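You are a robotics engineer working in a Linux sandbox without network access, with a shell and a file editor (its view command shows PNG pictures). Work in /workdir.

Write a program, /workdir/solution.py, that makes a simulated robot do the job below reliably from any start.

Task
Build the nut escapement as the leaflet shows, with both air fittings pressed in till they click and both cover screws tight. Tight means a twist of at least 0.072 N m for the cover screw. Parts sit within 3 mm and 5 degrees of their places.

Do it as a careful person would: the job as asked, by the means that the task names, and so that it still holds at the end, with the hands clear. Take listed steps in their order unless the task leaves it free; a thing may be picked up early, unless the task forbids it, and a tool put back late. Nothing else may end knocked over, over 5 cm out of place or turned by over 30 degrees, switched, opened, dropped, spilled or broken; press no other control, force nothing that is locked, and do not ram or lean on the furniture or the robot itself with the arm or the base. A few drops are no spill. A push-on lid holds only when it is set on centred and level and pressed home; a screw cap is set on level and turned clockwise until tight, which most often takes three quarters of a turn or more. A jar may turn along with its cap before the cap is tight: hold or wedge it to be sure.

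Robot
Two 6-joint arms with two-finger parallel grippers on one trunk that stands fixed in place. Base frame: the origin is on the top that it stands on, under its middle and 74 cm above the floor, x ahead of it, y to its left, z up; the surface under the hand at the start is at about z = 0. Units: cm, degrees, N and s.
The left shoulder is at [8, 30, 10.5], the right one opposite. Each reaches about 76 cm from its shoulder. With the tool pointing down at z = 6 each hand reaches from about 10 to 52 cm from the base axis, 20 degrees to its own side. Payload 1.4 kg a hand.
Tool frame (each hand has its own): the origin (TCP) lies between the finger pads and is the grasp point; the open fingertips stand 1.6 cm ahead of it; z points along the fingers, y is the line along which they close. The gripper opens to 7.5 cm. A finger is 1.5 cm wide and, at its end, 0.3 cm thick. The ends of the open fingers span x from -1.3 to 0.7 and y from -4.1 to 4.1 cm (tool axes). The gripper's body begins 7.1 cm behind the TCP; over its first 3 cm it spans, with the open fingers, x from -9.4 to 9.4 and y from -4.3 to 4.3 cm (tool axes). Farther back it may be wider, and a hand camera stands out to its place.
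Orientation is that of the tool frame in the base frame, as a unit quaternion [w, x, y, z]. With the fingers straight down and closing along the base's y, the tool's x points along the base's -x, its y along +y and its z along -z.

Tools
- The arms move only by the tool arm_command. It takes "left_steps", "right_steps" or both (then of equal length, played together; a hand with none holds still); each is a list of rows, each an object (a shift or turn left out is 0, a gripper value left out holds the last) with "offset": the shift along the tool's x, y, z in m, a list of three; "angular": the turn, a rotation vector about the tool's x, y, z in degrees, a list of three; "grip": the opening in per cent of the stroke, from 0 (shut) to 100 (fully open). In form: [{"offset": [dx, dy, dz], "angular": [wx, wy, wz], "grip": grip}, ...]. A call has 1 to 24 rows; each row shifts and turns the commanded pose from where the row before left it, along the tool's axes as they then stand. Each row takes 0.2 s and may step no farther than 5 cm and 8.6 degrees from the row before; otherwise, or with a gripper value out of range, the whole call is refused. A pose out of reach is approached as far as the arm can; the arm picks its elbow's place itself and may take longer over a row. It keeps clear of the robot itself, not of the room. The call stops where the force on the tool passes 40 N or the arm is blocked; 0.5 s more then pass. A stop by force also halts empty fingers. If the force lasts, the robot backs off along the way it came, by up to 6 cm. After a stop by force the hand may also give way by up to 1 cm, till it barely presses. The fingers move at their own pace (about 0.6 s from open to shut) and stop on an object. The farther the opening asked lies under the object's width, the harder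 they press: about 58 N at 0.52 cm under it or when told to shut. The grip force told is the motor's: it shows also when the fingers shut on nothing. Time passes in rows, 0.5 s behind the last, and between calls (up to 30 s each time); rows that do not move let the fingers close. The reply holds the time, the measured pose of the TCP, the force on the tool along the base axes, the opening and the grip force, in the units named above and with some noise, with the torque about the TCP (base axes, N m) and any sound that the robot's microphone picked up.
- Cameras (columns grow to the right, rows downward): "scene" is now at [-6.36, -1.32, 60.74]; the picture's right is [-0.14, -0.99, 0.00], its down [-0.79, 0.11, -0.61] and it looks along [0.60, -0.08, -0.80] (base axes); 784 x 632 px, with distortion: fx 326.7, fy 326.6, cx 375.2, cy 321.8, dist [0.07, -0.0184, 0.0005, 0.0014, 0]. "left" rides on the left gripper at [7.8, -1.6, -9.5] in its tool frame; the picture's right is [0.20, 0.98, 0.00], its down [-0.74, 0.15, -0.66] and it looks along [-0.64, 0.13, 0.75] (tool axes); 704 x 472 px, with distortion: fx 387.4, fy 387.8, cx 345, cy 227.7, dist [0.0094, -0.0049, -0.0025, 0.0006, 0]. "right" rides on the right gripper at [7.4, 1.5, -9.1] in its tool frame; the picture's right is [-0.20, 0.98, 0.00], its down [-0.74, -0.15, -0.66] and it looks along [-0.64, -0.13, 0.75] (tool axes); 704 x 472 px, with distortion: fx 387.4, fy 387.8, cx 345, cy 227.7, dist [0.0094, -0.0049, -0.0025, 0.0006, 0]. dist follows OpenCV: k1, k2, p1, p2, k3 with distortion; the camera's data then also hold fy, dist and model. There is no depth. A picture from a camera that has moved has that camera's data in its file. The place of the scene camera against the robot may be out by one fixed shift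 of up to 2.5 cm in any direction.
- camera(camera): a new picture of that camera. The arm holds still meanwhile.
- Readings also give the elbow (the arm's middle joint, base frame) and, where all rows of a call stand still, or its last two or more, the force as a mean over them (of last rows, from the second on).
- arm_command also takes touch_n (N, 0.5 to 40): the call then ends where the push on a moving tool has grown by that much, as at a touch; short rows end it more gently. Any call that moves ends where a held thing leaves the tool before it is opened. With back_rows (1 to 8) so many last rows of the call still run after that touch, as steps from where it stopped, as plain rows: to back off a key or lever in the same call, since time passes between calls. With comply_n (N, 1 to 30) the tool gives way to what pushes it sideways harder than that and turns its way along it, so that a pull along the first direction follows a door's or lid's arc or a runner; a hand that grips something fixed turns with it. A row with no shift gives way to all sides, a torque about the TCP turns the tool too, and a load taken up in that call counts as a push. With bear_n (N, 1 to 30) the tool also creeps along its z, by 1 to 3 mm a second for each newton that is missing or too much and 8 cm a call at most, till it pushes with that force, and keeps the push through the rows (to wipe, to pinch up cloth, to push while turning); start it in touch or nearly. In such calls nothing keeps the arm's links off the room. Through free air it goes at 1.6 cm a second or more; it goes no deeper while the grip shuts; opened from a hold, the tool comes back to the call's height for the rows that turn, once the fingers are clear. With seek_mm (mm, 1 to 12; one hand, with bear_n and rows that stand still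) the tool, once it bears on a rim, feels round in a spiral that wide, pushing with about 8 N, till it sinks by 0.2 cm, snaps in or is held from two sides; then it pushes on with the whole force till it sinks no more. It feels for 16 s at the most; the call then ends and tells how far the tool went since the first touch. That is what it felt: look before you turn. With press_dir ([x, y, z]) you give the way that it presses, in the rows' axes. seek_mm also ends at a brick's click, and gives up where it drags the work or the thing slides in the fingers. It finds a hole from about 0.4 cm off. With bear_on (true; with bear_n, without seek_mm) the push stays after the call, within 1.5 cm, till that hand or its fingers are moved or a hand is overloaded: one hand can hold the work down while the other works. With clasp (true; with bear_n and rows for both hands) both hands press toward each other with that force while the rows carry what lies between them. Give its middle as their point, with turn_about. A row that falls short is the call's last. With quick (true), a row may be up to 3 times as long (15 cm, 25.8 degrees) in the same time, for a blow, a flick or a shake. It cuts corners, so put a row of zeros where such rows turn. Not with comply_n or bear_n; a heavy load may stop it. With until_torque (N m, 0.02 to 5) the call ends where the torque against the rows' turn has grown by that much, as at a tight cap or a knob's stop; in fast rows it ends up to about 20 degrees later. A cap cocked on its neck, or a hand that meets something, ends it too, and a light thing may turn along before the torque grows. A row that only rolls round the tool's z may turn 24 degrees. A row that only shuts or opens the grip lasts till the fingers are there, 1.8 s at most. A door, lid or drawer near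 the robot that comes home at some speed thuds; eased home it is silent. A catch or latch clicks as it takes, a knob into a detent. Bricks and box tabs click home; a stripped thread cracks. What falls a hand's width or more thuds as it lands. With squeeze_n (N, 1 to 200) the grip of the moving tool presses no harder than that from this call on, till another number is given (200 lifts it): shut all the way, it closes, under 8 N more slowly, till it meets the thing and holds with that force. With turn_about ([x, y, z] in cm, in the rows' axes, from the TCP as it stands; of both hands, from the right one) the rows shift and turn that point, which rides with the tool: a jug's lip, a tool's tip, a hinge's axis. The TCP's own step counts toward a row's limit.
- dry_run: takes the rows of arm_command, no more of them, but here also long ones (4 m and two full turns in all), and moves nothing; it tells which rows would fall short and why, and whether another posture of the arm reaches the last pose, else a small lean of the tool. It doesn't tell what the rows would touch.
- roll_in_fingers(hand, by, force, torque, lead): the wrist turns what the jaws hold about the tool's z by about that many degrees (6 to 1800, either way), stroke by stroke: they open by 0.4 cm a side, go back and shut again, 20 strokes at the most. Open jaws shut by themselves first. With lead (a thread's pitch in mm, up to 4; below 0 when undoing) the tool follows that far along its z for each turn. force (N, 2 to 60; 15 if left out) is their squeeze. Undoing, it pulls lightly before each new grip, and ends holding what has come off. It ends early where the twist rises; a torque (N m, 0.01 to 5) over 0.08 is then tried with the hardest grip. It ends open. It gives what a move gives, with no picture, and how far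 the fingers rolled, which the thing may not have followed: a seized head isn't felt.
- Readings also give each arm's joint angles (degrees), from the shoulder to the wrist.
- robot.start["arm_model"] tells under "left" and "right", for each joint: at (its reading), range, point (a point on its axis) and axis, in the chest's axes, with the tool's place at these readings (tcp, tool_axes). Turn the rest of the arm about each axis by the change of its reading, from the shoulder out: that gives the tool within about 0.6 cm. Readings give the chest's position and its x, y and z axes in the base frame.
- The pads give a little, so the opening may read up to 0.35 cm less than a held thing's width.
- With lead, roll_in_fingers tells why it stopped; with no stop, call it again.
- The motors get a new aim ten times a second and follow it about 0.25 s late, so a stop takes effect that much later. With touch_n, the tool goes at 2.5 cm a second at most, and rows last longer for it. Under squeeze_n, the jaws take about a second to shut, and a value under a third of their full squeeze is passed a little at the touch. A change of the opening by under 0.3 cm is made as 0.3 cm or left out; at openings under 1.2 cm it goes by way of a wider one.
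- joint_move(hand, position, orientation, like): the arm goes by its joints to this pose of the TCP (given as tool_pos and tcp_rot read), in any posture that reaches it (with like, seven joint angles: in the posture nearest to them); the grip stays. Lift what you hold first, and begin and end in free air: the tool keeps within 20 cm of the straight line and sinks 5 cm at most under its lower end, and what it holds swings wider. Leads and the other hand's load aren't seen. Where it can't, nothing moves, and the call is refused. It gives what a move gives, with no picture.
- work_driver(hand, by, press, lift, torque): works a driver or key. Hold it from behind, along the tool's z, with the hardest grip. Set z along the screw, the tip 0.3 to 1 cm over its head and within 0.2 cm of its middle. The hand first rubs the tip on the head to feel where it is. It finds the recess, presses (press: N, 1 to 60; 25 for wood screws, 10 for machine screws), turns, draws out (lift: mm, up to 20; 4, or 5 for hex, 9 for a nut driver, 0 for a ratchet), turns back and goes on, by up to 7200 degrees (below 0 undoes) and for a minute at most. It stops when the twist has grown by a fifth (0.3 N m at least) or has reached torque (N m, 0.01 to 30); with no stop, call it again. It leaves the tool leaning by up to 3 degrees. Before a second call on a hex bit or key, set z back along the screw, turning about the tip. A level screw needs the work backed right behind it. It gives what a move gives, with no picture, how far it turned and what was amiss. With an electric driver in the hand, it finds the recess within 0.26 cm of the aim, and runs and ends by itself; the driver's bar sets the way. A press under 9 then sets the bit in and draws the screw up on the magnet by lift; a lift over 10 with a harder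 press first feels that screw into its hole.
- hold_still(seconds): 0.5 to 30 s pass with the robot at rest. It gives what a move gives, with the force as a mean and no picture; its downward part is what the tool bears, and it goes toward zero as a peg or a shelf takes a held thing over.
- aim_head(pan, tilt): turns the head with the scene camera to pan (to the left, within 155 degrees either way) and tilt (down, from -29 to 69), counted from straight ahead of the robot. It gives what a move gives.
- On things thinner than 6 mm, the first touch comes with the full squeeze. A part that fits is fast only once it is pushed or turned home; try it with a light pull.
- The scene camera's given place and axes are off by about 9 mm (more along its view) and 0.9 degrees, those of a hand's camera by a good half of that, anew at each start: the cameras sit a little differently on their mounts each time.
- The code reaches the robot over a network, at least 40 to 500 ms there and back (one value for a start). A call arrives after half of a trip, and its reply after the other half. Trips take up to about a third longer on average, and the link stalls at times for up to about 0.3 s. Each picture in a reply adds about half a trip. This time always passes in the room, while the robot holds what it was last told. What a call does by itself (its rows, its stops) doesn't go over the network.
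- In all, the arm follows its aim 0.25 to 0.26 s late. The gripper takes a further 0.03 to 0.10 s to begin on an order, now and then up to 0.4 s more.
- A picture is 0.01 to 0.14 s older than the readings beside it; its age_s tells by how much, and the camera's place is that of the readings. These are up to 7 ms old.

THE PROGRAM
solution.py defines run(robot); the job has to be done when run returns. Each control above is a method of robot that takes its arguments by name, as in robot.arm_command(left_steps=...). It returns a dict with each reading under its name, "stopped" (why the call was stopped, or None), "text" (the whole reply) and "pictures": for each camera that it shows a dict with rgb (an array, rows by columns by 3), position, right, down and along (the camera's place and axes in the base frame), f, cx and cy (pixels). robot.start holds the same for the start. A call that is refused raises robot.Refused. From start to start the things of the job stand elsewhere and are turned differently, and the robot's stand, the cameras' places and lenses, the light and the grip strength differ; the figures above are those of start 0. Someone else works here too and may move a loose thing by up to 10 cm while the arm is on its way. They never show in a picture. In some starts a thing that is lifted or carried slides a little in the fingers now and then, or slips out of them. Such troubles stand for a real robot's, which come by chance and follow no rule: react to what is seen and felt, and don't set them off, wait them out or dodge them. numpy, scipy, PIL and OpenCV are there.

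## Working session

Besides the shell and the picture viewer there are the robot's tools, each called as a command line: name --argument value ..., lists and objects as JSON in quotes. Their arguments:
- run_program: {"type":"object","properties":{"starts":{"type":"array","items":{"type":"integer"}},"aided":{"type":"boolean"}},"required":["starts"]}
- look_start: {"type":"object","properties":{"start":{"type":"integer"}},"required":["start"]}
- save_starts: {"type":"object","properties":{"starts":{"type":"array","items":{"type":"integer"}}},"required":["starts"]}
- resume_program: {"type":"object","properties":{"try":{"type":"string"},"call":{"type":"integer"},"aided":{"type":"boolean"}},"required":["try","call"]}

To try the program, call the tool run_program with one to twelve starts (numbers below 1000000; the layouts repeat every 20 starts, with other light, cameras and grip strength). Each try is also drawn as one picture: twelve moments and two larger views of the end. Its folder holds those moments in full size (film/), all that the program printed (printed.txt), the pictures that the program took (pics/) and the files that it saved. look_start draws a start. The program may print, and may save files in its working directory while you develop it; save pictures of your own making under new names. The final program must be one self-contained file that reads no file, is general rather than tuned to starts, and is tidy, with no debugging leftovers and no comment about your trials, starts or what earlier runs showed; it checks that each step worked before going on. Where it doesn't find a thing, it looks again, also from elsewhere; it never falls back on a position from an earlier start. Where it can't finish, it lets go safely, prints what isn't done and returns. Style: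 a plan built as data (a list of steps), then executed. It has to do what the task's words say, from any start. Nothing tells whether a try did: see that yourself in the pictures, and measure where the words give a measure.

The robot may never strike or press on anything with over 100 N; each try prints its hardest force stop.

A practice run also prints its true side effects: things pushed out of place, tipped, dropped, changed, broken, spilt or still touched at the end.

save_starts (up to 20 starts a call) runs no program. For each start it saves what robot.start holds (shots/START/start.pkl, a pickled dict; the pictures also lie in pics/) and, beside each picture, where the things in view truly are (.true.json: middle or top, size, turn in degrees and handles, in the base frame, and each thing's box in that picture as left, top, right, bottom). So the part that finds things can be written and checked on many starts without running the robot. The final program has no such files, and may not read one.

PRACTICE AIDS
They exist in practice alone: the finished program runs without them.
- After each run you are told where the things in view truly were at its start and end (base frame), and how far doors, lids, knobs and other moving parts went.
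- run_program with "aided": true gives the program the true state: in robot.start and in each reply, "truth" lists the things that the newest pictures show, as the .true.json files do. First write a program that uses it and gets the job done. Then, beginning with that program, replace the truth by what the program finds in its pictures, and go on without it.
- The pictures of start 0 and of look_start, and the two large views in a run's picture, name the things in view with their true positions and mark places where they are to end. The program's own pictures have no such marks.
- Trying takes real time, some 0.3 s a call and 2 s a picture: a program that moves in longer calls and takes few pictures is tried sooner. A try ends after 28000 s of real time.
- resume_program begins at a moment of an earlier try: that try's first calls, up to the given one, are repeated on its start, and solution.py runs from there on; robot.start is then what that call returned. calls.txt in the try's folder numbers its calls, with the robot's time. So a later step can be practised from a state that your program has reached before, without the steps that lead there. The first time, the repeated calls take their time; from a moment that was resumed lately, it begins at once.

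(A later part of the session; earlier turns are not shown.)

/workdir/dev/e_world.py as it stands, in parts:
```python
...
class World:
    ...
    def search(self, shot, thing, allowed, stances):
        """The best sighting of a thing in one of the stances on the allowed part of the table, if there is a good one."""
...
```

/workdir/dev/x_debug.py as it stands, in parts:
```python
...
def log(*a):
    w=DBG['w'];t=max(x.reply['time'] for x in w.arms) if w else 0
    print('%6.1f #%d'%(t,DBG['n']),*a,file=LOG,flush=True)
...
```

run_program --starts '[101,103,104,106,107,109,110,113,115,116,117,119]' --aided true

```text
start 101: the program ran to its end; ended at 1877 s after 924 calls; force stops 0; side effects: none; picture: runs/035_start101/film.png
truly, at the start (base frame, cm): brass wear plate middle [22.8, 14.8, 1.6], turned -117.0 degrees; track rail middle [28.6, 11.8, 1.7], turned -117.0 degrees; track rail middle [32.7, 9.7, 1.7], turned -117.0 degrees; amber cover middle [47.7, 25.3, 0.9], turned -147.0 degrees; white shuttle middle [46.3, -18.5, 1.4], turned 123.0 degrees; red guide middle [28.8, -27.6, 0.9], turned 108.0 degrees; air cylinder middle [28.5, -35.4, 1.4], turned -27.0 degrees; orange sensor middle [22.3, -25.5, 2.6], turned -42.0 degrees; air fitting middle [23.2, -34.6, 0.6], turned 87.0 degrees; cover screw middle [45.2, -32.3, 2.4], turned -94.0 degrees; cover screw middle [44.9, -36.6, 2.4], turned -94.0 degrees; fitting stand middle [38.0, -31.5, 1.2], turned -90.0 degrees; screw holder middle [45.0, -34.5, 1.3], turned -94.0 degrees; cover rest middle [46.5, 15.5, 0.6], turned -90.0 degrees; plate rest middle [26.8, 12.7, 0.6], turned -117.0 degrees; escapement base middle [32.8, -7.8, 2.2], turned -90.0 degrees
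truly, at the end (base frame, cm): brass wear plate middle [29.5, -5.0, 2.2], turned -90.0 degrees; track rail middle [27.8, -5.0, 3.1], turned -90.0 degrees; amber cover middle [29.5, -5.1, 4.5], turned -90.0 degrees; white shuttle middle [30.8, -12.3, 3.2], turned -90.0 degrees; red guide middle [30.3, -14.6, 2.7], turned 90.0 degrees; air cylinder middle [36.1, -12.3, 3.2], turned -89.0 degrees; orange sensor middle [29.4, -7.7, 6.2], turned -159.0 degrees; air fitting middle [36.2, -12.3, 5.2], turned -95.0 degrees; air fitting middle [38.8, -12.3, 5.2], turned -68.0 degrees; cover screw middle [31.2, -5.0, 2.8], turned -98.0 degrees; cover screw middle [27.9, -5.0, 2.8], turned -81.0 degrees; fitting stand middle [38.0, -31.5, 1.2], turned -90.0 degrees; screw holder middle [45.1, -34.5, 1.3], turned -94.0 degrees; plate rest middle [26.8, 12.7, 0.6], turned -117.0 degrees; escapement base middle [32.8, -7.8, 2.2], turned -90.0 degrees
The escapement is built.
fitted 12 pics 113 cpu 114

start 103: the program ran to its end; ended at 1750 s after 1069 calls; force stops 0; side effects: none; picture: runs/035_start103/film.png
truly, at the start (base frame, cm): brass wear plate middle [22.8, 27.0, 1.6], turned -53.0 degrees; track rail middle [28.0, 30.9, 1.7], turned -53.0 degrees; track rail middle [31.6, 33.7, 1.7], turned -53.0 degrees; amber cover middle [53.4, 36.1, 0.9], turned 6.0 degrees; white shuttle middle [29.6, -23.6, 1.4], turned -112.0 degrees; red guide middle [44.4, -13.8, 0.9], turned 175.0 degrees; air cylinder middle [18.5, -19.9, 1.4], turned -57.0 degrees; orange sensor middle [27.4, -13.6, 2.6], turned 86.0 degrees; air fitting middle [24.6, -29.2, 0.6], turned 54.0 degrees; air fitting middle [50.4, -15.0, 0.6], turned -171.0 degrees;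 cover screw middle [45.7, -21.6, 2.4], turned -103.0 degrees; cover screw middle [44.7, -25.9, 2.4], turned -103.0 degrees; screw holder middle [45.2, -23.7, 1.3], turned -103.0 degrees; fitting stand middle [38.0, -21.5, 1.2], turned -90.0 degrees; cover rest middle [48.8, 28.6, 0.6], turned -77.0 degrees; plate rest middle [26.4, 29.7, 0.6], turned -53.0 degrees
truly, at the end (base frame, cm): brass wear plate middle [29.5, 5.0, 2.2], turned -90.0 degrees; track rail middle [27.9, 5.0, 3.1], turned -90.0 degrees; track rail middle [31.1, 5.0, 3.1], turned -90.0 degrees; amber cover middle [29.5, 5.0, 4.5], turned -90.0 degrees; white shuttle middle [30.8, -2.3, 3.2], turned -90.0 degrees; red guide middle [30.3, -4.6, 2.7], turned 90.0 degrees; air cylinder middle [36.1, -2.3, 3.2], turned -89.0 degrees; orange sensor middle [29.5, 2.3, 6.2], turned 50.0 degrees; air fitting middle [36.2, -2.3, 5.2], turned -59.0 degrees; air fitting middle [38.8, -2.2, 5.2], turned -100.0 degrees; cover screw middle [31.2, 5.0, 2.8], turned -164.0 degrees; cover screw middle [27.9, 5.0, 2.8], turned -155.0 degrees; plate rest middle [26.4, 29.7, 0.6], turned -53.0 degrees; fitting stand middle [38.0, -21.5, 1.2], turned -90.0 degrees; screw holder middle [45.4, -23.7, 1.3], turned -105.0 degrees; cover rest middle [48.8, 28.6, 0.6], turned -77.0 degrees
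The escapement is built.
fitted 12 pics 134 cpu 117

start 104: the program ran to its end; ended at 1726 s after 1049 calls; force stops 0; side effects: none; picture: runs/035_start104/film.png
truly, at the start (base frame, cm): brass wear plate middle [21.6, 37.4, 1.6], turned -121.0 degrees; track rail middle [27.1, 34.0, 1.7], turned -121.0 degrees; track rail middle [31.1, 31.6, 1.7], turned -121.0 degrees; amber cover middle [51.3, 41.4, 0.9], turned -172.0 degrees; white shuttle middle [17.9, -11.9, 1.4], turned -147.0 degrees; red guide middle [17.9, 2.2, 0.9], turned -156.0 degrees; air cylinder middle [35.5, -27.6, 1.4], turned 104.0 degrees; orange sensor middle [29.2, -4.7, 2.6], turned 155.0 degrees; air fitting middle [34.1, -5.3, 0.6], turned -75.0 degrees; air fitting middle [28.4, -27.5, 0.6], turned -142.0 degrees; cover screw middle [45.9, -8.5, 2.4], turned -77.0 degrees; cover screw middle [46.9, -12.8, 2.4], turned -77.0 degrees; cover rest middle [44.5, 34.6, 0.6], turned -96.0 degrees; bench screwdriver middle [47.2, 17.8, 1.5], turned -86.0 degrees; plate rest middle [25.4, 35.0, 0.6], turned -121.0 degrees; fitting stand middle [37.6, -12.7, 1.2], turned -86.0 degrees
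truly, at the end (base frame, cm): brass wear plate middle [29.5, 15.0, 2.2], turned 90.0 degrees; track rail middle [27.9, 15.0, 3.1], turned 90.0 degrees; amber cover middle [29.5, 15.0, 4.5], turned -90.0 degrees; white shuttle middle [30.8, 7.7, 3.2], turned -89.0 degrees; red guide middle [30.3, 5.4, 2.7], turned -90.0 degrees; air cylinder middle [36.1, 7.8, 3.2], turned -90.0 degrees; orange sensor middle [29.5, 12.4, 6.2], turned 150.0 degrees; air fitting middle [36.2, 7.8, 5.2], turned 56.0 degrees; air fitting middle [38.8, 7.8, 5.2], turned -89.0 degrees; cover screw middle [31.2, 15.0, 2.8], turned 16.0 degrees; cover screw middle [27.9, 15.0, 2.8], turned 170.0 degrees; plate rest middle [25.4, 35.0, 0.6], turned -121.0 degrees; cover rest middle [44.5, 34.6, 0.6], turned -96.0 degrees; escapement base middle [32.8, 12.2, 2.2], turned -90.0 degrees; fitting stand middle [37.6, -12.7, 1.2], turned -86.0 degrees; bench screwdriver middle [47.2, 17.8, 1.5], turned -86.0 degrees
Setback: the second screw can't be seated as it is held.
The escapement is built.
fitted 12 pics 128 cpu 140

start 106: the program ran to its end; ended at 1672 s after 979 calls; force stops 0; side effects: none; picture: runs/035_start106/film.png
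truly, at the start (base frame, cm): brass wear plate middle [20.9, 15.0, 1.6], turned -83.0 degrees; track rail middle [27.4, 15.7, 1.7], turned -83.0 degrees; track rail middle [31.9, 16.3, 1.7], turned -83.0 degrees; amber cover middle [43.4, 23.3, 2.1], turned 98.0 degrees; white shuttle middle [34.4, -42.2, 1.4], turned 178.0 degrees; red guide middle [18.8, -21.7, 0.9], turned -142.0 degrees; air cylinder middle [23.2, -35.1, 1.4], turned -140.0 degrees; orange sensor middle [56.2, -26.0, 2.6], turned 129.0 degrees; air fitting middle [20.8, -28.4, 0.6], turned -178.0 degrees; air fitting middle [27.6, -16.0, 0.6], turned 11.0 degrees; cover screw middle [44.1, -21.0, 2.4], turned -89.0 degrees; cover screw middle [44.2, -25.4, 2.4], turned -89.0 degrees; fitting stand middle [38.0, -26.5, 1.2], turned -90.0 degrees; cover rest middle [43.1, 25.6, 0.6], turned -117.0 degrees; screw holder middle [44.1, -23.2, 1.3], turned -89.0 degrees; plate rest middle [25.4, 15.5, 0.6], turned -83.0 degrees
truly, at the end (base frame, cm): brass wear plate middle [29.5, 0.0, 2.2], turned -90.0 degrees; track rail middle [31.1, 0.0, 3.1], turned -90.0 degrees; track rail middle [27.9, 0.0, 3.1], turned -90.0 degrees; amber cover middle [29.5, 0.0, 4.5], turned -90.0 degrees; white shuttle middle [30.8, -7.3, 3.2], turned -89.0 degrees; red guide middle [30.3, -9.6, 2.7], turned -90.0 degrees; air cylinder middle [36.1, -7.2, 3.2], turned -91.0 degrees; orange sensor middle [29.5, -2.6, 6.2], turned 161.0 degrees; air fitting middle [36.2, -7.2, 5.2], turned 42.0 degrees; air fitting middle [38.8, -7.3, 5.2], turned -52.0 degrees; cover screw middle [31.2, 0.0, 2.8], turned -136.0 degrees; cover screw middle [27.9, 0.0, 2.8], turned -142.0 degrees; fitting stand middle [38.0,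 -26.5, 1.2], turned -90.0 degrees; cover rest middle [43.1, 25.6, 0.6], turned -117.0 degrees; plate rest middle [25.4, 15.5, 0.6], turned -83.0 degrees; screw holder middle [44.2, -23.2, 1.3], turned -87.0 degrees
The escapement is built.
fitted 12 pics 114 cpu 107

start 107: the program ran to its end; ended at 1774 s after 956 calls; force stops 0; side effects: none; picture: runs/035_start107/film.png
truly, at the start (base frame, cm): brass wear plate middle [20.5, 20.9, 1.6], turned -62.0 degrees; track rail middle [26.3, 24.0, 1.7], turned -62.0 degrees; track rail middle [30.3, 26.2, 1.7], turned -62.0 degrees; amber cover middle [46.6, 25.8, 1.8], turned -86.0 degrees; white shuttle middle [30.9, -26.8, 1.4], turned 5.0 degrees; red guide middle [19.1, -19.8, 0.9], turned 115.0 degrees; air cylinder middle [30.8, -41.8, 1.4], turned -34.0 degrees; orange sensor middle [26.3, -17.7, 2.6], turned -139.0 degrees; air fitting middle [51.3, -31.4, 0.6], turned 15.0 degrees; air fitting middle [23.8, -25.4, 0.6], turned -168.0 degrees; cover screw middle [48.0, -25.8, 2.4], turned -87.0 degrees; fitting stand middle [38.0, -26.5, 1.2], turned -90.0 degrees; cover rest middle [42.8, 21.5, 0.6], turned -90.0 degrees; screw holder middle [47.9, -23.6, 1.3], turned -87.0 degrees; plate rest middle [24.5, 23.1, 0.6], turned -62.0 degrees; bench screwdriver middle [48.9, -5.5, 1.5], turned -111.0 degrees
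truly, at the end (base frame, cm): brass wear plate middle [29.5, 0.0, 2.2], turned -90.0 degrees; track rail middle [31.1, 0.0, 3.1], turned -90.0 degrees; track rail middle [27.9, 0.0, 3.1], turned -90.0 degrees; amber cover middle [29.5, 0.0, 4.5], turned -90.0 degrees; white shuttle middle [30.8, -7.3, 3.2], turned -90.0 degrees; red guide middle [30.3, -9.6, 2.7], turned 90.0 degrees; air cylinder middle [36.1, -7.3, 3.2], turned -90.0 degrees; orange sensor middle [29.5, -2.7, 6.2], turned 160.0 degrees; air fitting middle [38.8, -7.3, 5.2], turned -111.0 degrees; air fitting middle [36.2, -7.3, 5.2], turned 39.0 degrees; cover screw middle [31.2, 0.0, 2.8], turned -89.0 degrees; cover screw middle [27.9, 0.0, 2.8], turned -88.0 degrees; plate rest middle [24.5, 23.1, 0.6], turned -62.0 degrees; fitting stand middle [38.0, -26.5, 1.2], turned -90.0 degrees; cover rest middle [42.8, 21.5, 0.6], turned -90.0 degrees; screw holder middle [48.0, -23.6, 1.3], turned -87.0 degrees
The escapement is built.
fitted 12 pics 116 cpu 124

start 109: the program ran to its end; ended at 1563 s after 902 calls; force stops 0; side effects: none; picture: runs/035_start109/film.png
truly, at the start (base frame, cm): brass wear plate middle [26.4, 31.1, 1.6], turned -125.0 degrees; track rail middle [31.7, 27.3, 1.7], turned -125.0 degrees; track rail middle [35.5, 24.7, 1.7], turned -125.0 degrees; amber cover middle [44.2, 41.3, 0.9], turned -106.0 degrees; white shuttle middle [17.8, -2.0, 1.4], turned 135.0 degrees; red guide middle [18.6, 15.9, 0.9], turned -60.0 degrees; air cylinder middle [26.6, -10.3, 1.4], turned -20.0 degrees; orange sensor middle [52.5, -15.8, 2.6], turned -114.0 degrees; air fitting middle [31.6, -14.1, 0.6], turned 99.0 degrees; air fitting middle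 [28.8, -25.5, 0.6], turned 23.0 degrees; cover screw middle [44.6, -13.1, 2.4], turned -80.0 degrees; cover screw middle [45.4, -17.4, 2.4], turned -80.0 degrees; cover rest middle [44.8, 31.2, 0.6], turned -101.0 degrees; plate rest middle [30.1, 28.5, 0.6], turned -125.0 degrees; fitting stand middle [38.0, -16.5, 1.2], turned -90.0 degrees; screw holder middle [45.0, -15.3, 1.3], turned -80.0 degrees
truly, at the end (base frame, cm): brass wear plate middle [29.5, 10.0, 2.2], turned 90.0 degrees; track rail middle [27.8, 10.0, 3.1], turned 90.0 degrees; track rail middle [31.2, 10.0, 3.1], turned 90.0 degrees; amber cover middle [29.5, 9.9, 4.5], turned -90.0 degrees; white shuttle middle [30.8, 2.7, 3.2], turned -89.0 degrees; red guide middle [30.3, 0.4, 2.7], turned -90.0 degrees; air cylinder middle [36.1, 2.8, 3.2], turned -90.0 degrees; orange sensor middle [29.5, 7.3, 6.2], turned -92.0 degrees; air fitting middle [38.8, 2.8, 5.2], turned -70.0 degrees; air fitting middle [36.2, 2.8, 5.2], turned 47.0 degrees; cover screw middle [31.2, 10.0, 2.8], turned -139.0 degrees; cover screw middle [27.9, 10.0, 2.8], turned -124.0 degrees; plate rest middle [30.1, 28.5, 0.6], turned -125.0 degrees; cover rest middle [44.8, 31.2, 0.6], turned -100.0 degrees; fitting stand middle [38.0, -16.5, 1.2], turned -90.0 degrees; screw holder middle [45.1, -15.3, 1.3], turned -79.0 degrees
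The escapement is built.
fitted 12 pics 105 cpu 102

start 110: the program ran to its end; ended at 1718 s after 1046 calls; force stops 0; side effects: none; picture: runs/035_start110/film.png
truly, at the start (base frame, cm): brass wear plate middle [16.4, 23.6, 1.6], turned -67.0 degrees; track rail middle [22.4, 26.1, 1.7], turned -67.0 degrees; track rail middle [26.6, 27.9, 1.7], turned -67.0 degrees; amber cover middle [47.1, 31.4, 2.1], turned -75.0 degrees; white shuttle middle [19.2, -15.1, 1.4], turned 60.0 degrees; red guide middle [18.0, 3.1, 0.9], turned 74.0 degrees; air cylinder middle [21.2, -25.9, 1.4], turned -86.0 degrees; orange sensor middle [36.1, -32.5, 2.6], turned 88.0 degrees; air fitting middle [17.7, 9.3, 0.6], turned 133.0 degrees; air fitting middle [31.3, -27.0, 0.6], turned 120.0 degrees; cover screw middle [46.0, -22.7, 2.4], turned -108.0 degrees; cover screw middle [44.6, -26.9, 2.4], turned -108.0 degrees; screw holder middle [45.3, -24.8, 1.3], turned -108.0 degrees; fitting stand middle [38.0, -21.5, 1.2], turned -90.0 degrees; cover rest middle [48.1, 30.1, 0.6], turned -60.0 degrees; plate rest middle [20.5, 25.3, 0.6], turned -67.0 degrees
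truly, at the end (base frame, cm): brass wear plate middle [29.5, 5.0, 2.2], turned -90.0 degrees; track rail middle [27.9, 5.0, 3.1], turned -90.0 degrees; track rail middle [31.2, 5.0, 3.1], turned -90.0 degrees; amber cover middle [29.5, 5.0, 4.5], turned -90.0 degrees; white shuttle middle [30.8, -2.3, 3.2], turned -90.0 degrees; red guide middle [30.3, -4.6, 2.7], turned -90.0 degrees; air cylinder middle [36.1, -2.3, 3.2], turned -90.0 degrees; orange sensor middle [29.5, 2.4, 6.2], turned 144.0 degrees; air fitting middle [36.2, -2.3, 5.2], turned -52.0 degrees; air fitting middle [38.8, -2.3, 5.2], turned -48.0 degrees; cover screw middle [31.2, 5.0, 2.8], turned -167.0 degrees; cover screw middle [27.9, 5.0, 2.8], turned -169.0 degrees; plate rest middle [20.5, 25.3, 0.6], turned -67.0 degrees; fitting stand middle [38.0, -21.5, 1.2], turned -90.0 degrees; cover rest middle [48.1, 30.1, 0.6], turned -60.0 degrees; screw holder middle [45.3, -24.8, 1.3], turned -108.0 degrees
The escapement is built.
fitted 12 pics 123 cpu 116

start 113: the program ran to its end; ended at 1855 s after 922 calls; force stops 0; side effects: none; picture: runs/035_start113/film.png
truly, at the start (base frame, cm): brass wear plate middle [17.5, 47.0, 1.6], turned -95.0 degrees; track rail middle [24.0, 46.5, 1.7], turned -95.0 degrees; amber cover middle [48.4, 49.9, 1.7], turned -47.0 degrees; white shuttle middle [10.4, -0.2, 1.4], turned -166.0 degrees; red guide middle [18.7, -2.7, 0.9], turned 121.0 degrees; air cylinder middle [28.8, 2.9, 1.4], turned -137.0 degrees; orange sensor middle [26.6, -7.4, 2.6], turned -8.0 degrees; air fitting middle [21.1, -11.3, 0.6], turned 158.0 degrees; air fitting middle [35.5, 10.1, 0.6], turned -101.0 degrees; cover screw middle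 [47.9, 1.4, 2.4], turned -115.0 degrees; cover screw middle [46.0, -2.6, 2.4], turned -115.0 degrees; bench screwdriver middle [45.2, 19.7, 1.5], turned -89.0 degrees; escapement base middle [32.8, 22.2, 2.2], turned -90.0 degrees; cover rest middle [44.1, 46.3, 0.6], turned -111.0 degrees; leaflet middle [63.5, 16.9, 13.3], turned -94.0 degrees; plate rest middle [22.0, 46.7, 0.6], turned -95.0 degrees
truly, at the end (base frame, cm): brass wear plate middle [29.5, 25.0, 2.2], turned 90.0 degrees; track rail middle [31.2, 24.9, 3.1], turned -90.0 degrees; track rail middle [27.8, 25.0, 3.1], turned 90.0 degrees; amber cover middle [29.5, 25.0, 4.5], turned -90.0 degrees; white shuttle middle [30.8, 17.7, 3.2], turned -89.0 degrees; red guide middle [30.3, 15.4, 2.7], turned 90.0 degrees; air cylinder middle [36.1, 17.7, 3.2], turned -90.0 degrees; orange sensor middle [29.5, 22.3, 6.2], turned 82.0 degrees; air fitting middle [36.2, 17.7, 5.2], turned -138.0 degrees; air fitting middle [38.8, 17.7, 5.2], turned -83.0 degrees; cover screw middle [31.2, 25.0, 2.8], turned 118.0 degrees; cover screw middle [27.9, 25.0, 2.8], turned 77.0 degrees; plate rest middle [22.0, 46.7, 0.6], turned -95.0 degrees; cover rest middle [44.1, 46.3, 0.6], turned -111.0 degrees; escapement base middle [32.7, 22.2, 2.2], turned -90.0 degrees; bench screwdriver middle [45.2, 19.7, 1.5], turned -89.0 degrees
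The escapement is built.
fitted 12 pics 123 cpu 149

start 115: the program ran to its end; ended at 1617 s after 864 calls; force stops 0; side effects: none; picture: runs/035_start115/film.png
truly, at the start (base frame, cm): brass wear plate middle [21.4, 22.1, 1.6], turned -53.0 degrees; track rail middle [26.6, 26.0, 1.7], turned -53.0 degrees; track rail middle [30.3, 28.8, 1.7], turned -53.0 degrees; amber cover middle [42.0, 25.1, 2.1], turned 86.0 degrees; white shuttle middle [18.9, 5.2, 1.4], turned 178.0 degrees; red guide middle [34.6, -35.7, 0.9], turned 31.0 degrees; air cylinder middle [52.7, -8.7, 1.4], turned 180.0 degrees; orange sensor middle [57.4, -26.0, 2.6], turned 7.0 degrees; air fitting middle [27.8, -24.1, 0.6], turned 102.0 degrees; air fitting middle [29.6, -16.2, 0.6], turned -137.0 degrees; cover screw middle [50.0, -19.6, 2.4], turned -90.0 degrees; cover screw middle [50.1, -24.0, 2.4], turned -90.0 degrees; cover rest middle [40.4, 22.8, 0.6], turned -113.0 degrees; fitting stand middle [38.0, -21.5, 1.2], turned -90.0 degrees; screw holder middle [50.0, -21.8, 1.3], turned -90.0 degrees; plate rest middle [25.0, 24.8, 0.6], turned -53.0 degrees
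truly, at the end (base frame, cm): brass wear plate middle [29.5, 5.0, 2.2], turned -90.0 degrees; track rail middle [31.2, 5.0, 3.1], turned -90.0 degrees; track rail middle [27.9, 5.0, 3.1], turned -90.0 degrees; amber cover middle [29.5, 5.0, 4.5], turned -90.0 degrees; white shuttle middle [30.8, -2.3, 3.2], turned -88.0 degrees; red guide middle [30.3, -4.6, 2.7], turned 90.0 degrees; air cylinder middle [36.1, -2.3, 3.2], turned -90.0 degrees; orange sensor middle [29.5, 2.3, 6.2], turned 41.0 degrees; air fitting middle [36.2, -2.3, 5.2], turned 165.0 degrees; air fitting middle [38.8, -2.3, 5.2], turned -76.0 degrees; cover screw middle [31.2, 5.0, 2.8], turned -116.0 degrees; cover screw middle [27.9, 5.0, 2.8], turned -124.0 degrees; plate rest middle [25.0, 24.8, 0.6], turned -53.0 degrees; cover rest middle [40.4, 22.8, 0.6], turned -113.0 degrees; fitting stand middle [38.0, -21.5, 1.2], turned -90.0 degrees; screw holder middle [50.1, -21.8, 1.3], turned -90.0 degrees
Setback: the first fitting doesn't sit in its place.
The escapement is built.
fitted 12 pics 105 cpu 113

start 116: the program ran to its end; ended at 1886 s after 1124 calls; force stops 0; side effects: none; picture: runs/035_start116/film.png
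truly, at the start (base frame, cm): brass wear plate middle [14.6, 23.5, 1.6], turned -89.0 degrees; track rail middle [21.0, 23.6, 1.7], turned -89.0 degrees; track rail middle [25.6, 23.7, 1.7], turned -89.0 degrees; amber cover middle [37.4, 33.0, 1.5], turned -57.0 degrees; white shuttle middle [35.4, -42.9, 1.4], turned -98.0 degrees; red guide middle [21.3, -19.8, 0.9], turned -135.0 degrees; air cylinder middle [22.7, -37.5, 1.4], turned 98.0 degrees; orange sensor middle [27.3, -18.3, 2.6], turned 169.0 degrees; air fitting middle [13.0, 2.3, 0.6], turned 162.0 degrees; air fitting middle [38.1, -13.8, 0.6], turned 36.0 degrees; cover screw middle [40.4, -23.5, 2.4], turned -84.0 degrees; cover screw middle [40.8, -27.9, 2.4], turned -84.0 degrees; screw holder middle [40.6, -25.7, 1.3], turned -84.0 degrees; fitting stand middle [33.0, -26.5, 1.2], turned -90.0 degrees; cover rest middle [36.8, 23.4, 0.6], turned -62.0 degrees; plate rest middle [19.0, 23.6, 0.6], turned -89.0 degrees
truly, at the end (base frame, cm): brass wear plate middle [24.5, 0.0, 2.2], turned -90.0 degrees; track rail middle [22.9, 0.0, 3.1], turned -90.0 degrees; track rail middle [26.1, 0.0, 3.1], turned -90.0 degrees; amber cover middle [24.5, 0.0, 4.5], turned -90.0 degrees; white shuttle middle [25.8, -7.3, 3.2], turned -89.0 degrees; red guide middle [25.3, -9.6, 2.7], turned -90.0 degrees; air cylinder middle [31.1, -7.3, 3.2], turned -89.0 degrees; orange sensor middle [24.5, -2.6, 6.2], turned 131.0 degrees; air fitting middle [31.2, -7.3, 5.2], turned -57.0 degrees; air fitting middle [33.8, -7.2, 5.2], turned -63.0 degrees; cover screw middle [26.2, 0.0, 2.8], turned -96.0 degrees; cover screw middle [22.9, 0.0, 2.8], turned -130.0 degrees; fitting stand middle [33.0, -26.5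, 1.2], turned -90.0 degrees; plate rest middle [19.0, 23.6, 0.6], turned -89.0 degrees; screw holder middle [40.6, -25.7, 1.3], turned -84.0 degrees; cover rest middle [36.8, 23.4, 0.6], turned -62.0 degrees
The escapement is built.
fitted 12 pics 129 cpu 118

start 117: the program ran to its end; ended at 1593 s after 925 calls; force stops 0; side effects: none; picture: runs/035_start117/film.png
truly, at the start (base frame, cm): brass wear plate middle [21.4, 28.8, 1.6], turned -98.0 degrees; track rail middle [27.9, 27.9, 1.7], turned -98.0 degrees; track rail middle [32.4, 27.3, 1.7], turned -98.0 degrees; amber cover middle [50.1, 35.8, 1.6], turned -124.0 degrees; white shuttle middle [7.0, -12.1, 1.4], turned -17.0 degrees; red guide middle [49.6, -29.7, 0.9], turned -108.0 degrees; air cylinder middle [29.7, -29.0, 1.4], turned -137.0 degrees; orange sensor middle [31.3, -14.0, 2.6], turned -15.0 degrees; air fitting middle [28.9, -35.8, 0.6], turned 160.0 degrees; air fitting middle [16.8, -15.7, 0.6], turned -105.0 degrees; cover screw middle [46.5, -18.5, 2.4], turned -78.0 degrees; cover screw middle [47.4, -22.8, 2.4], turned -78.0 degrees; cover rest middle [45.6, 28.9, 0.6], turned -97.0 degrees; fitting stand middle [38.0, -21.5, 1.2], turned -90.0 degrees; screw holder middle [47.0, -20.7, 1.3], turned -78.0 degrees; plate rest middle [25.9, 28.2, 0.6], turned -98.0 degrees
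truly, at the end (base frame, cm): brass wear plate middle [29.5, 5.0, 2.2], turned 90.0 degrees; track rail middle [31.2, 4.9, 3.1], turned 90.0 degrees; track rail middle [27.9, 5.0, 3.1], turned 90.0 degrees; amber cover middle [29.5, 4.9, 4.5], turned -90.0 degrees; white shuttle middle [30.8, -2.3, 3.2], turned -90.0 degrees; red guide middle [30.3, -4.6, 2.7], turned -90.0 degrees; air cylinder middle [36.1, -2.2, 3.2], turned -90.0 degrees; orange sensor middle [29.5, 2.3, 6.2], turned 3.0 degrees; air fitting middle [36.2, -2.2, 5.2], turned 36.0 degrees; air fitting middle [38.8, -2.2, 5.2], turned 59.0 degrees; cover screw middle [31.2, 5.0, 2.8], turned -84.0 degrees; cover screw middle [27.9, 5.0, 2.8], turned -133.0 degrees; plate rest middle [25.9, 28.2, 0.6], turned -98.0 degrees; cover rest middle [45.6, 28.9, 0.6], turned -97.0 degrees; fitting stand middle [38.0, -21.5, 1.2], turned -90.0 degrees; screw holder middle [46.9, -20.7, 1.3], turned -78.0 degrees
The escapement is built.
fitted 12 pics 109 cpu 107

start 119: the program ran to its end; ended at 1698 s after 960 calls; force stops 0; side effects: none; picture: runs/035_start119/film.png
truly, at the start (base frame, cm): brass wear plate middle [15.3, 22.1, 1.6], turned -82.0 degrees; track rail middle [21.7, 23.1, 1.7], turned -82.0 degrees; track rail middle [26.2, 23.7, 1.7], turned -82.0 degrees; amber cover middle [38.1, 26.8, 0.9], turned -103.0 degrees; white shuttle middle [17.1, -21.0, 1.4], turned -39.0 degrees; red guide middle [25.5, -20.2, 0.9], turned -115.0 degrees; air cylinder middle [37.6, -38.6, 1.4], turned 70.0 degrees; orange sensor middle [40.5, -31.9, 2.6], turned 18.0 degrees; air fitting middle [15.3, -29.8, 0.6], turned 162.0 degrees; air fitting middle [15.6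, -6.4, 0.6], turned 106.0 degrees; cover screw middle [41.9, -19.5, 2.4], turned -94.0 degrees; cover screw middle [41.6, -23.9, 2.4], turned -94.0 degrees; fitting stand middle [33.0, -26.5, 1.2], turned -90.0 degrees; screw holder middle [41.8, -21.7, 1.3], turned -94.0 degrees; cover rest middle [43.2, 18.8, 0.6], turned -56.0 degrees; plate rest middle [19.7, 22.8, 0.6], turned -82.0 degrees
truly, at the end (base frame, cm): brass wear plate middle [24.5, 0.0, 2.2], turned -90.0 degrees; track rail middle [26.1, 0.0, 3.1], turned -90.0 degrees; track rail middle [22.8, 0.0, 3.1], turned -90.0 degrees; amber cover middle [24.5, 0.0, 4.5], turned -90.0 degrees; white shuttle middle [25.8, -7.3, 3.2], turned -90.0 degrees; red guide middle [25.3, -9.6, 2.7], turned -90.0 degrees; air cylinder middle [31.1, -7.3, 3.2], turned -90.0 degrees; orange sensor middle [24.4, -2.6, 6.2], turned 111.0 degrees; air fitting middle [33.8, -7.3, 5.2], turned -106.0 degrees; air fitting middle [31.2, -7.3, 5.2], turned -60.0 degrees; cover screw middle [26.2, 0.0, 2.8], turned -137.0 degrees; cover screw middle [22.9, 0.0, 2.8], turned -108.0 degrees; fitting stand middle [33.0, -26.5, 1.2], turned -90.0 degrees; plate rest middle [19.7, 22.8, 0.6], turned -82.0 degrees; screw holder middle [41.7, -21.7, 1.3], turned -93.0 degrees; cover rest middle [43.2, 18.8, 0.6], turned -56.0 degrees
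Setback: the second screw doesn't sit in its place.
The escapement is built.
fitted 12 pics 116 cpu 153
```

```bash
cd /workdir; for d in runs/035_*; do echo -n "${d##*_}: "; python3 - $d <<'E'
import re,sys
L=[l for l in open(sys.argv[1]+'/log.txt')]
out=[];cur=[]
for l in L:
    if 'TIGHTEN' in l and cur: out.append(cur);cur=[]
    m=re.search(r'stroke (\d+) left (\S+) depth (\S+) twist (\S+) idle (\S+) (\w+) (\S+) \[(.*)\]',l)
    if m: cur.append(m)
out.append(cur)
for c in out:
    print('| n',len(c),' '.join('%s(%s)'%(m[4][1:] if m[4][0]=='0' else m[4],m[8].strip('()').replace(' ','')) for m in c[-5:]),end=' ')
print()
E
done; for d in runs/035_*; do echo -n "${d##*_}: ";grep -E "SETBACK|Trace|Error|CALL.*left the" $d/log.txt | sed -E 's/ \[.*//' | tr '\n' ';' | cut -c1-300; echo; done
```

```text
start101: | n 14 .023(2.9,-143.0) .037(2.9,27.0) .073(2.8,-78.0) .147(2.8,-80.0) .147(2.8,-81.0) | n 13 -0.013(2.9,35.0) .017(2.9,-154.0) .007(2.9,15.0) .133(2.8,-94.0) .147(2.8,-98.0) 
start103: | n 17 .070(2.8,-111.0) .087(2.8,-135.0) .057(2.8,-139.0) .123(2.8,-148.0) .143(2.8,-155.0) | n 20 .080(2.8,-164.0) .080(2.8,-164.0) .067(2.8,-164.0) .067(2.8,-164.0) .087(2.8,-164.0) 
start104: | n 17 .107(2.8,-179.0) .080(2.8,-179.0) .077(2.8,174.0) .103(2.8,172.0) .107(2.8,169.0) | n 14 .003(2.9,-27.0) .027(2.9,143.0) .060(2.8,32.0) .157(2.8,18.0) .130(2.8,16.0) 
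start106: | n 14 .013(2.9,-145.0) .027(2.9,24.0) .093(2.8,-123.0) .160(2.8,-142.0) .183(2.8,-142.0) | n 14 .027(2.9,-162.0) .017(2.9,2.0) .067(2.8,-97.0) .137(2.8,-135.0) .163(2.8,-136.0) 
start107: | n 14 .003(2.9,-151.0) .030(2.9,18.0) .053(2.8,-79.0) .107(2.8,-86.0) .120(2.8,-88.0) | n 15 .013(2.9,23.0) .073(2.8,-72.0) .063(2.8,-79.0) .120(2.8,-87.0) .110(2.8,-89.0) 
start109: | n 13 .003(2.9,35.0) .043(2.9,-155.0) .043(2.9,14.0) .143(2.8,-124.0) .153(2.8,-125.0) | n 14 .020(2.9,-119.0) .007(2.9,50.0) .097(2.8,-138.0) .130(2.8,-139.0) .153(2.8,-139.0) 
start110: | n 14 .060(2.9,-147.0) .047(2.9,23.0) .090(2.8,-164.0) .120(2.8,-165.0) .153(2.8,-169.0) | n 14 .017(2.9,-159.0) -0.007(2.9,10.0) .087(2.8,-101.0) .110(2.8,-105.0) .147(2.8,-168.0) 
start113: | n 13 .047(2.9,-84.0) .050(2.9,85.0) .057(2.9,-108.0) .113(2.8,77.0) .187(2.8,77.0) | n 13 .053(2.9,-43.0) .033(2.9,125.0) .040(2.9,-66.0) .130(2.8,119.0) .197(2.8,118.0) 
start115: | n 13 .040(2.9,28.0) .043(2.9,-163.0) .037(2.9,4.0) .167(2.8,-123.0) .207(2.8,-125.0) | n 13 .030(2.9,43.0) .060(2.9,-148.0) .063(2.9,22.0) .137(2.8,-86.0) .193(2.8,-116.0) 
start116: | n 21 .093(2.8,-126.0) .080(2.8,-126.0) .073(2.8,-128.0) .093(2.8,-129.0) .097(2.8,-130.0) | n 15 .050(2.9,24.0) .110(2.8,-82.0) .077(2.8,-85.0) .050(2.8,-87.0) .153(2.8,-96.0) 
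start117: | n 13 .047(2.9,30.0) .057(2.9,-161.0) .060(2.9,8.0) .167(2.8,-85.0) .157(2.8,-134.0) | n 14 .023(2.9,-141.0) .017(2.9,27.0) .120(2.8,-78.0) .100(2.8,-80.0) .197(2.8,-84.0) 
start119: | n 14 .000(2.9,-145.0) .033(2.9,26.0) .090(2.8,-66.0) .130(2.8,-70.0) .147(2.8,-108.0) | n 13 .007(2.9,42.0) .023(2.9,-148.0) .020(2.9,22.0) .110(2.8,-121.0) .160(2.8,-137.0) 
start101: 
start103: 
start104: 1242.6 #105 SETBACK the second screw can't be seated as it is held;

start106: 
start107: 
start109: 
start110: 
start113: 
start115:  549.8 #49 SETBACK the first fitting doesn't sit in its place;

start116: 
start117: 
start119: 1181.0 #90 SETBACK the second screw doesn't sit in its place;
```

View /workdir/runs/035_start119/film.png

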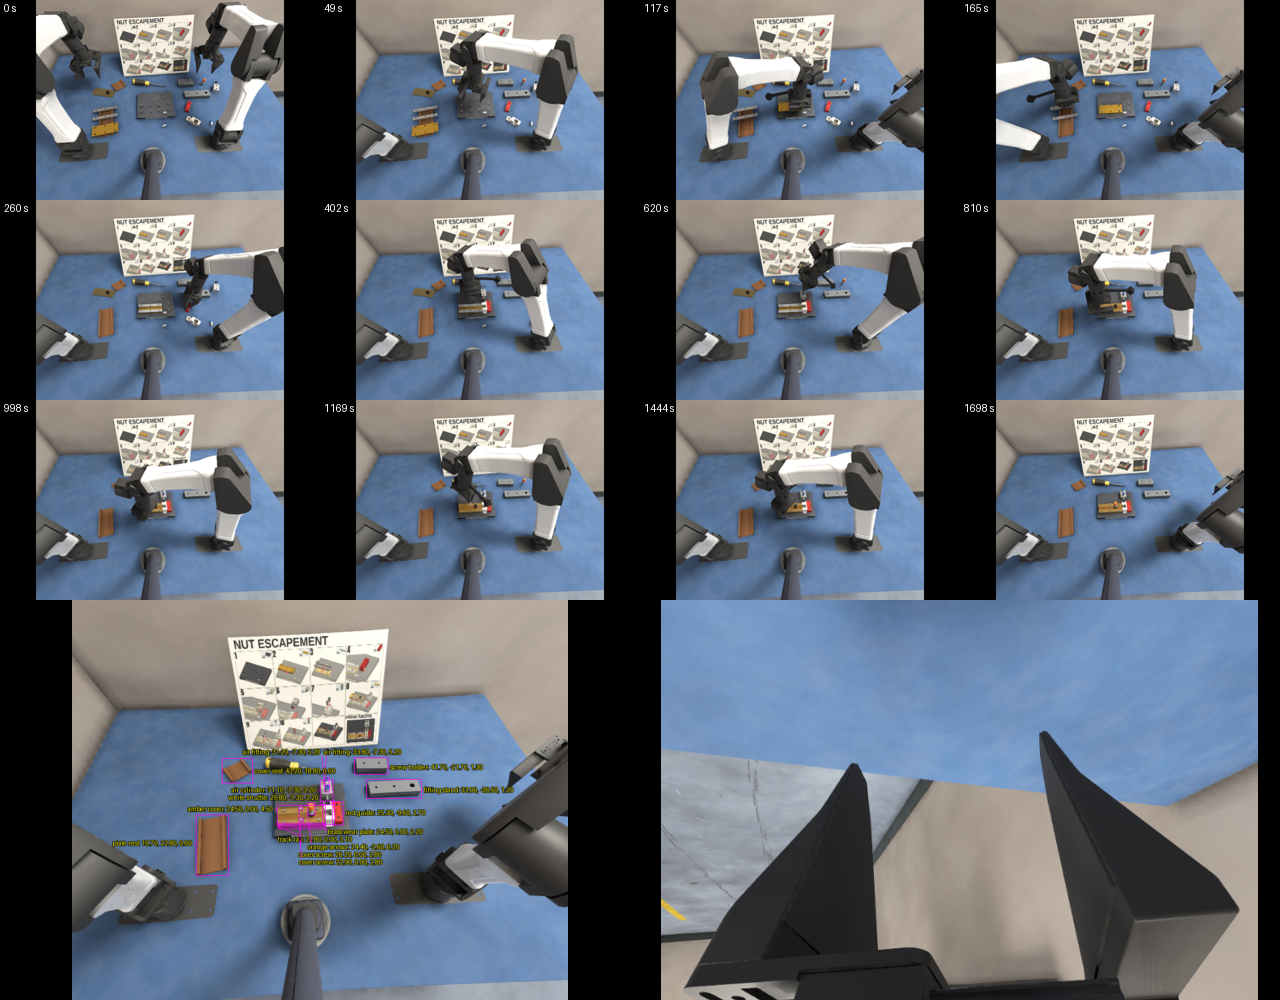

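```bash
cd /workdir; grep -l -i crack runs/*/log.txt runs/*/printed.txt 2>/dev/null | head; for s in 103 104 116; do echo == $s; grep -E "stroke|TIGHTEN" runs/035_start$s/log.txt | sed -E 's/^ *[0-9.]+ #[0-9]+ //; s/stroke //; s/left //; s/depth //; s/twist //; s/idle //; s/True //' | awk '{ if ($1=="TIGHTEN" || $1>=8) print }' | tr '\n' '|' | sed 's/TIGHTEN/\nT/g'; echo; done
```

```text
== 103

T|8 0.11 0.12 -0.003 0.057 0.72 [(2.9, 33.0)]|9 0.06 0.12 0.010 0.057 0.76 [(2.9, -156.0)]|10 0.02 0.12 0.013 0.057 0.72 [(2.9, 15.0)]|11 -0.00 0.12 0.080 0.057 0.72 [(2.8, -110.0)]|12 -0.00 0.19 0.070 0.057 0.72 [(2.8, -111.0)]|13 0.00 0.26 0.087 0.057 0.76 [(2.8, -135.0)]|14 0.00 0.30 0.057 0.057 0.76 [(2.8, -139.0)]|15 0.00 0.30 0.123 0.057 0.72 [(2.8, -148.0)]|16 -0.00 0.30 0.143 0.057 0.72 [(2.8, -155.0)]|
T|8 0.12 0.12 0.013 0.053 0.76 [(2.9, 31.0)]|9 0.07 0.12 0.020 0.053 0.76 [(2.9, -159.0)]|10 0.03 0.12 0.020 0.053 0.76 [(2.9, 10.0)]|11 -0.00 0.12 0.087 0.053 0.76 [(2.8, -138.0)]|12 0.00 0.19 0.087 0.053 0.76 [(2.8, -138.0)]|13 0.00 0.26 0.090 0.053 0.72 [(2.8, -163.0)]|14 -0.00 0.30 0.067 0.053 0.72 [(2.8, -163.0)]|15 -0.00 0.30 0.080 0.053 0.72 [(2.8, -164.0)]|16 0.00 0.30 0.080 0.053 0.72 [(2.8, -164.0)]|17 -0.00 0.30 0.067 0.053 0.72 [(2.8, -164.0)]|18 0.00 0.30 0.067 0.053 0.72 [(2.8, -164.0)]|19 -0.00 0.30 0.087 0.053 0.72 [(2.8, -164.0)]|
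== 104

T|8 0.10 0.12 0.010 0.050 0.76 [(2.9, 17.0)]|9 0.06 0.12 0.010 0.050 0.76 [(2.9, -175.0)]|10 0.02 0.12 0.033 0.050 0.76 [(2.9, -6.0)]|11 -0.00 0.12 0.053 0.050 0.76 [(2.8, -179.0)]|12 0.00 0.19 0.107 0.050 0.74 [(2.8, -179.0)]|13 0.00 0.19 0.080 0.050 0.74 [(2.8, -179.0)]|14 -0.00 0.26 0.077 0.050 0.74 [(2.8, 174.0)]|15 0.00 0.30 0.103 0.050 0.74 [(2.8, 172.0)]|16 -0.00 0.30 0.107 0.050 0.76 [(2.8, 169.0)]|
T|8 0.10 0.12 0.013 0.053 0.76 [(2.9, 164.0)]|9 0.06 0.12 0.003 0.053 0.74 [(2.9, -27.0)]|10 0.01 0.12 0.027 0.053 0.76 [(2.9, 143.0)]|11 0.00 0.12 0.060 0.053 0.74 [(2.8, 32.0)]|12 0.00 0.19 0.157 0.053 0.74 [(2.8, 18.0)]|13 -0.00 0.19 0.130 0.053 0.74 [(2.8, 16.0)]|
== 116

T|8 0.10 0.12 -0.007 0.053 0.77 [(3.0, 72.0)]|9 0.06 0.12 0.020 0.053 0.77 [(2.9, -119.0)]|10 0.02 0.12 0.027 0.053 0.77 [(2.9, 48.0)]|11 0.00 0.12 0.067 0.053 0.77 [(2.8, -124.0)]|12 0.00 0.19 0.070 0.053 0.74 [(2.8, -124.0)]|13 0.00 0.26 0.103 0.053 0.74 [(2.8, -125.0)]|14 -0.00 0.30 0.077 0.053 0.74 [(2.8, -126.0)]|15 0.00 0.30 0.060 0.053 0.74 [(2.8, -126.0)]|16 0.00 0.30 0.093 0.053 0.74 [(2.8, -126.0)]|17 -0.00 0.30 0.080 0.053 0.74 [(2.8, -126.0)]|18 0.00 0.30 0.073 0.053 0.74 [(2.8, -128.0)]|19 0.00 0.30 0.093 0.053 0.74 [(2.8, -129.0)]|20 -0.00 0.30 0.097 0.053 0.74 [(2.8, -130.0)]|
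T|8 0.11 0.12 0.027 0.027 0.77 [(2.9, 47.0)]|9 0.07 0.12 0.023 0.027 0.78 [(2.9, -144.0)]|10 0.03 0.12 0.050 0.027 0.77 [(2.9, 24.0)]|11 -0.00 0.12 0.110 0.027 0.77 [(2.8, -82.0)]|12 -0.00 0.12 0.077 0.027 0.75 [(2.8, -85.0)]|13 0.00 0.19 0.050 0.027 0.75 [(2.8, -87.0)]|14 -0.00 0.26 0.153 0.027 0.74 [(2.8, -96.0)]|
```

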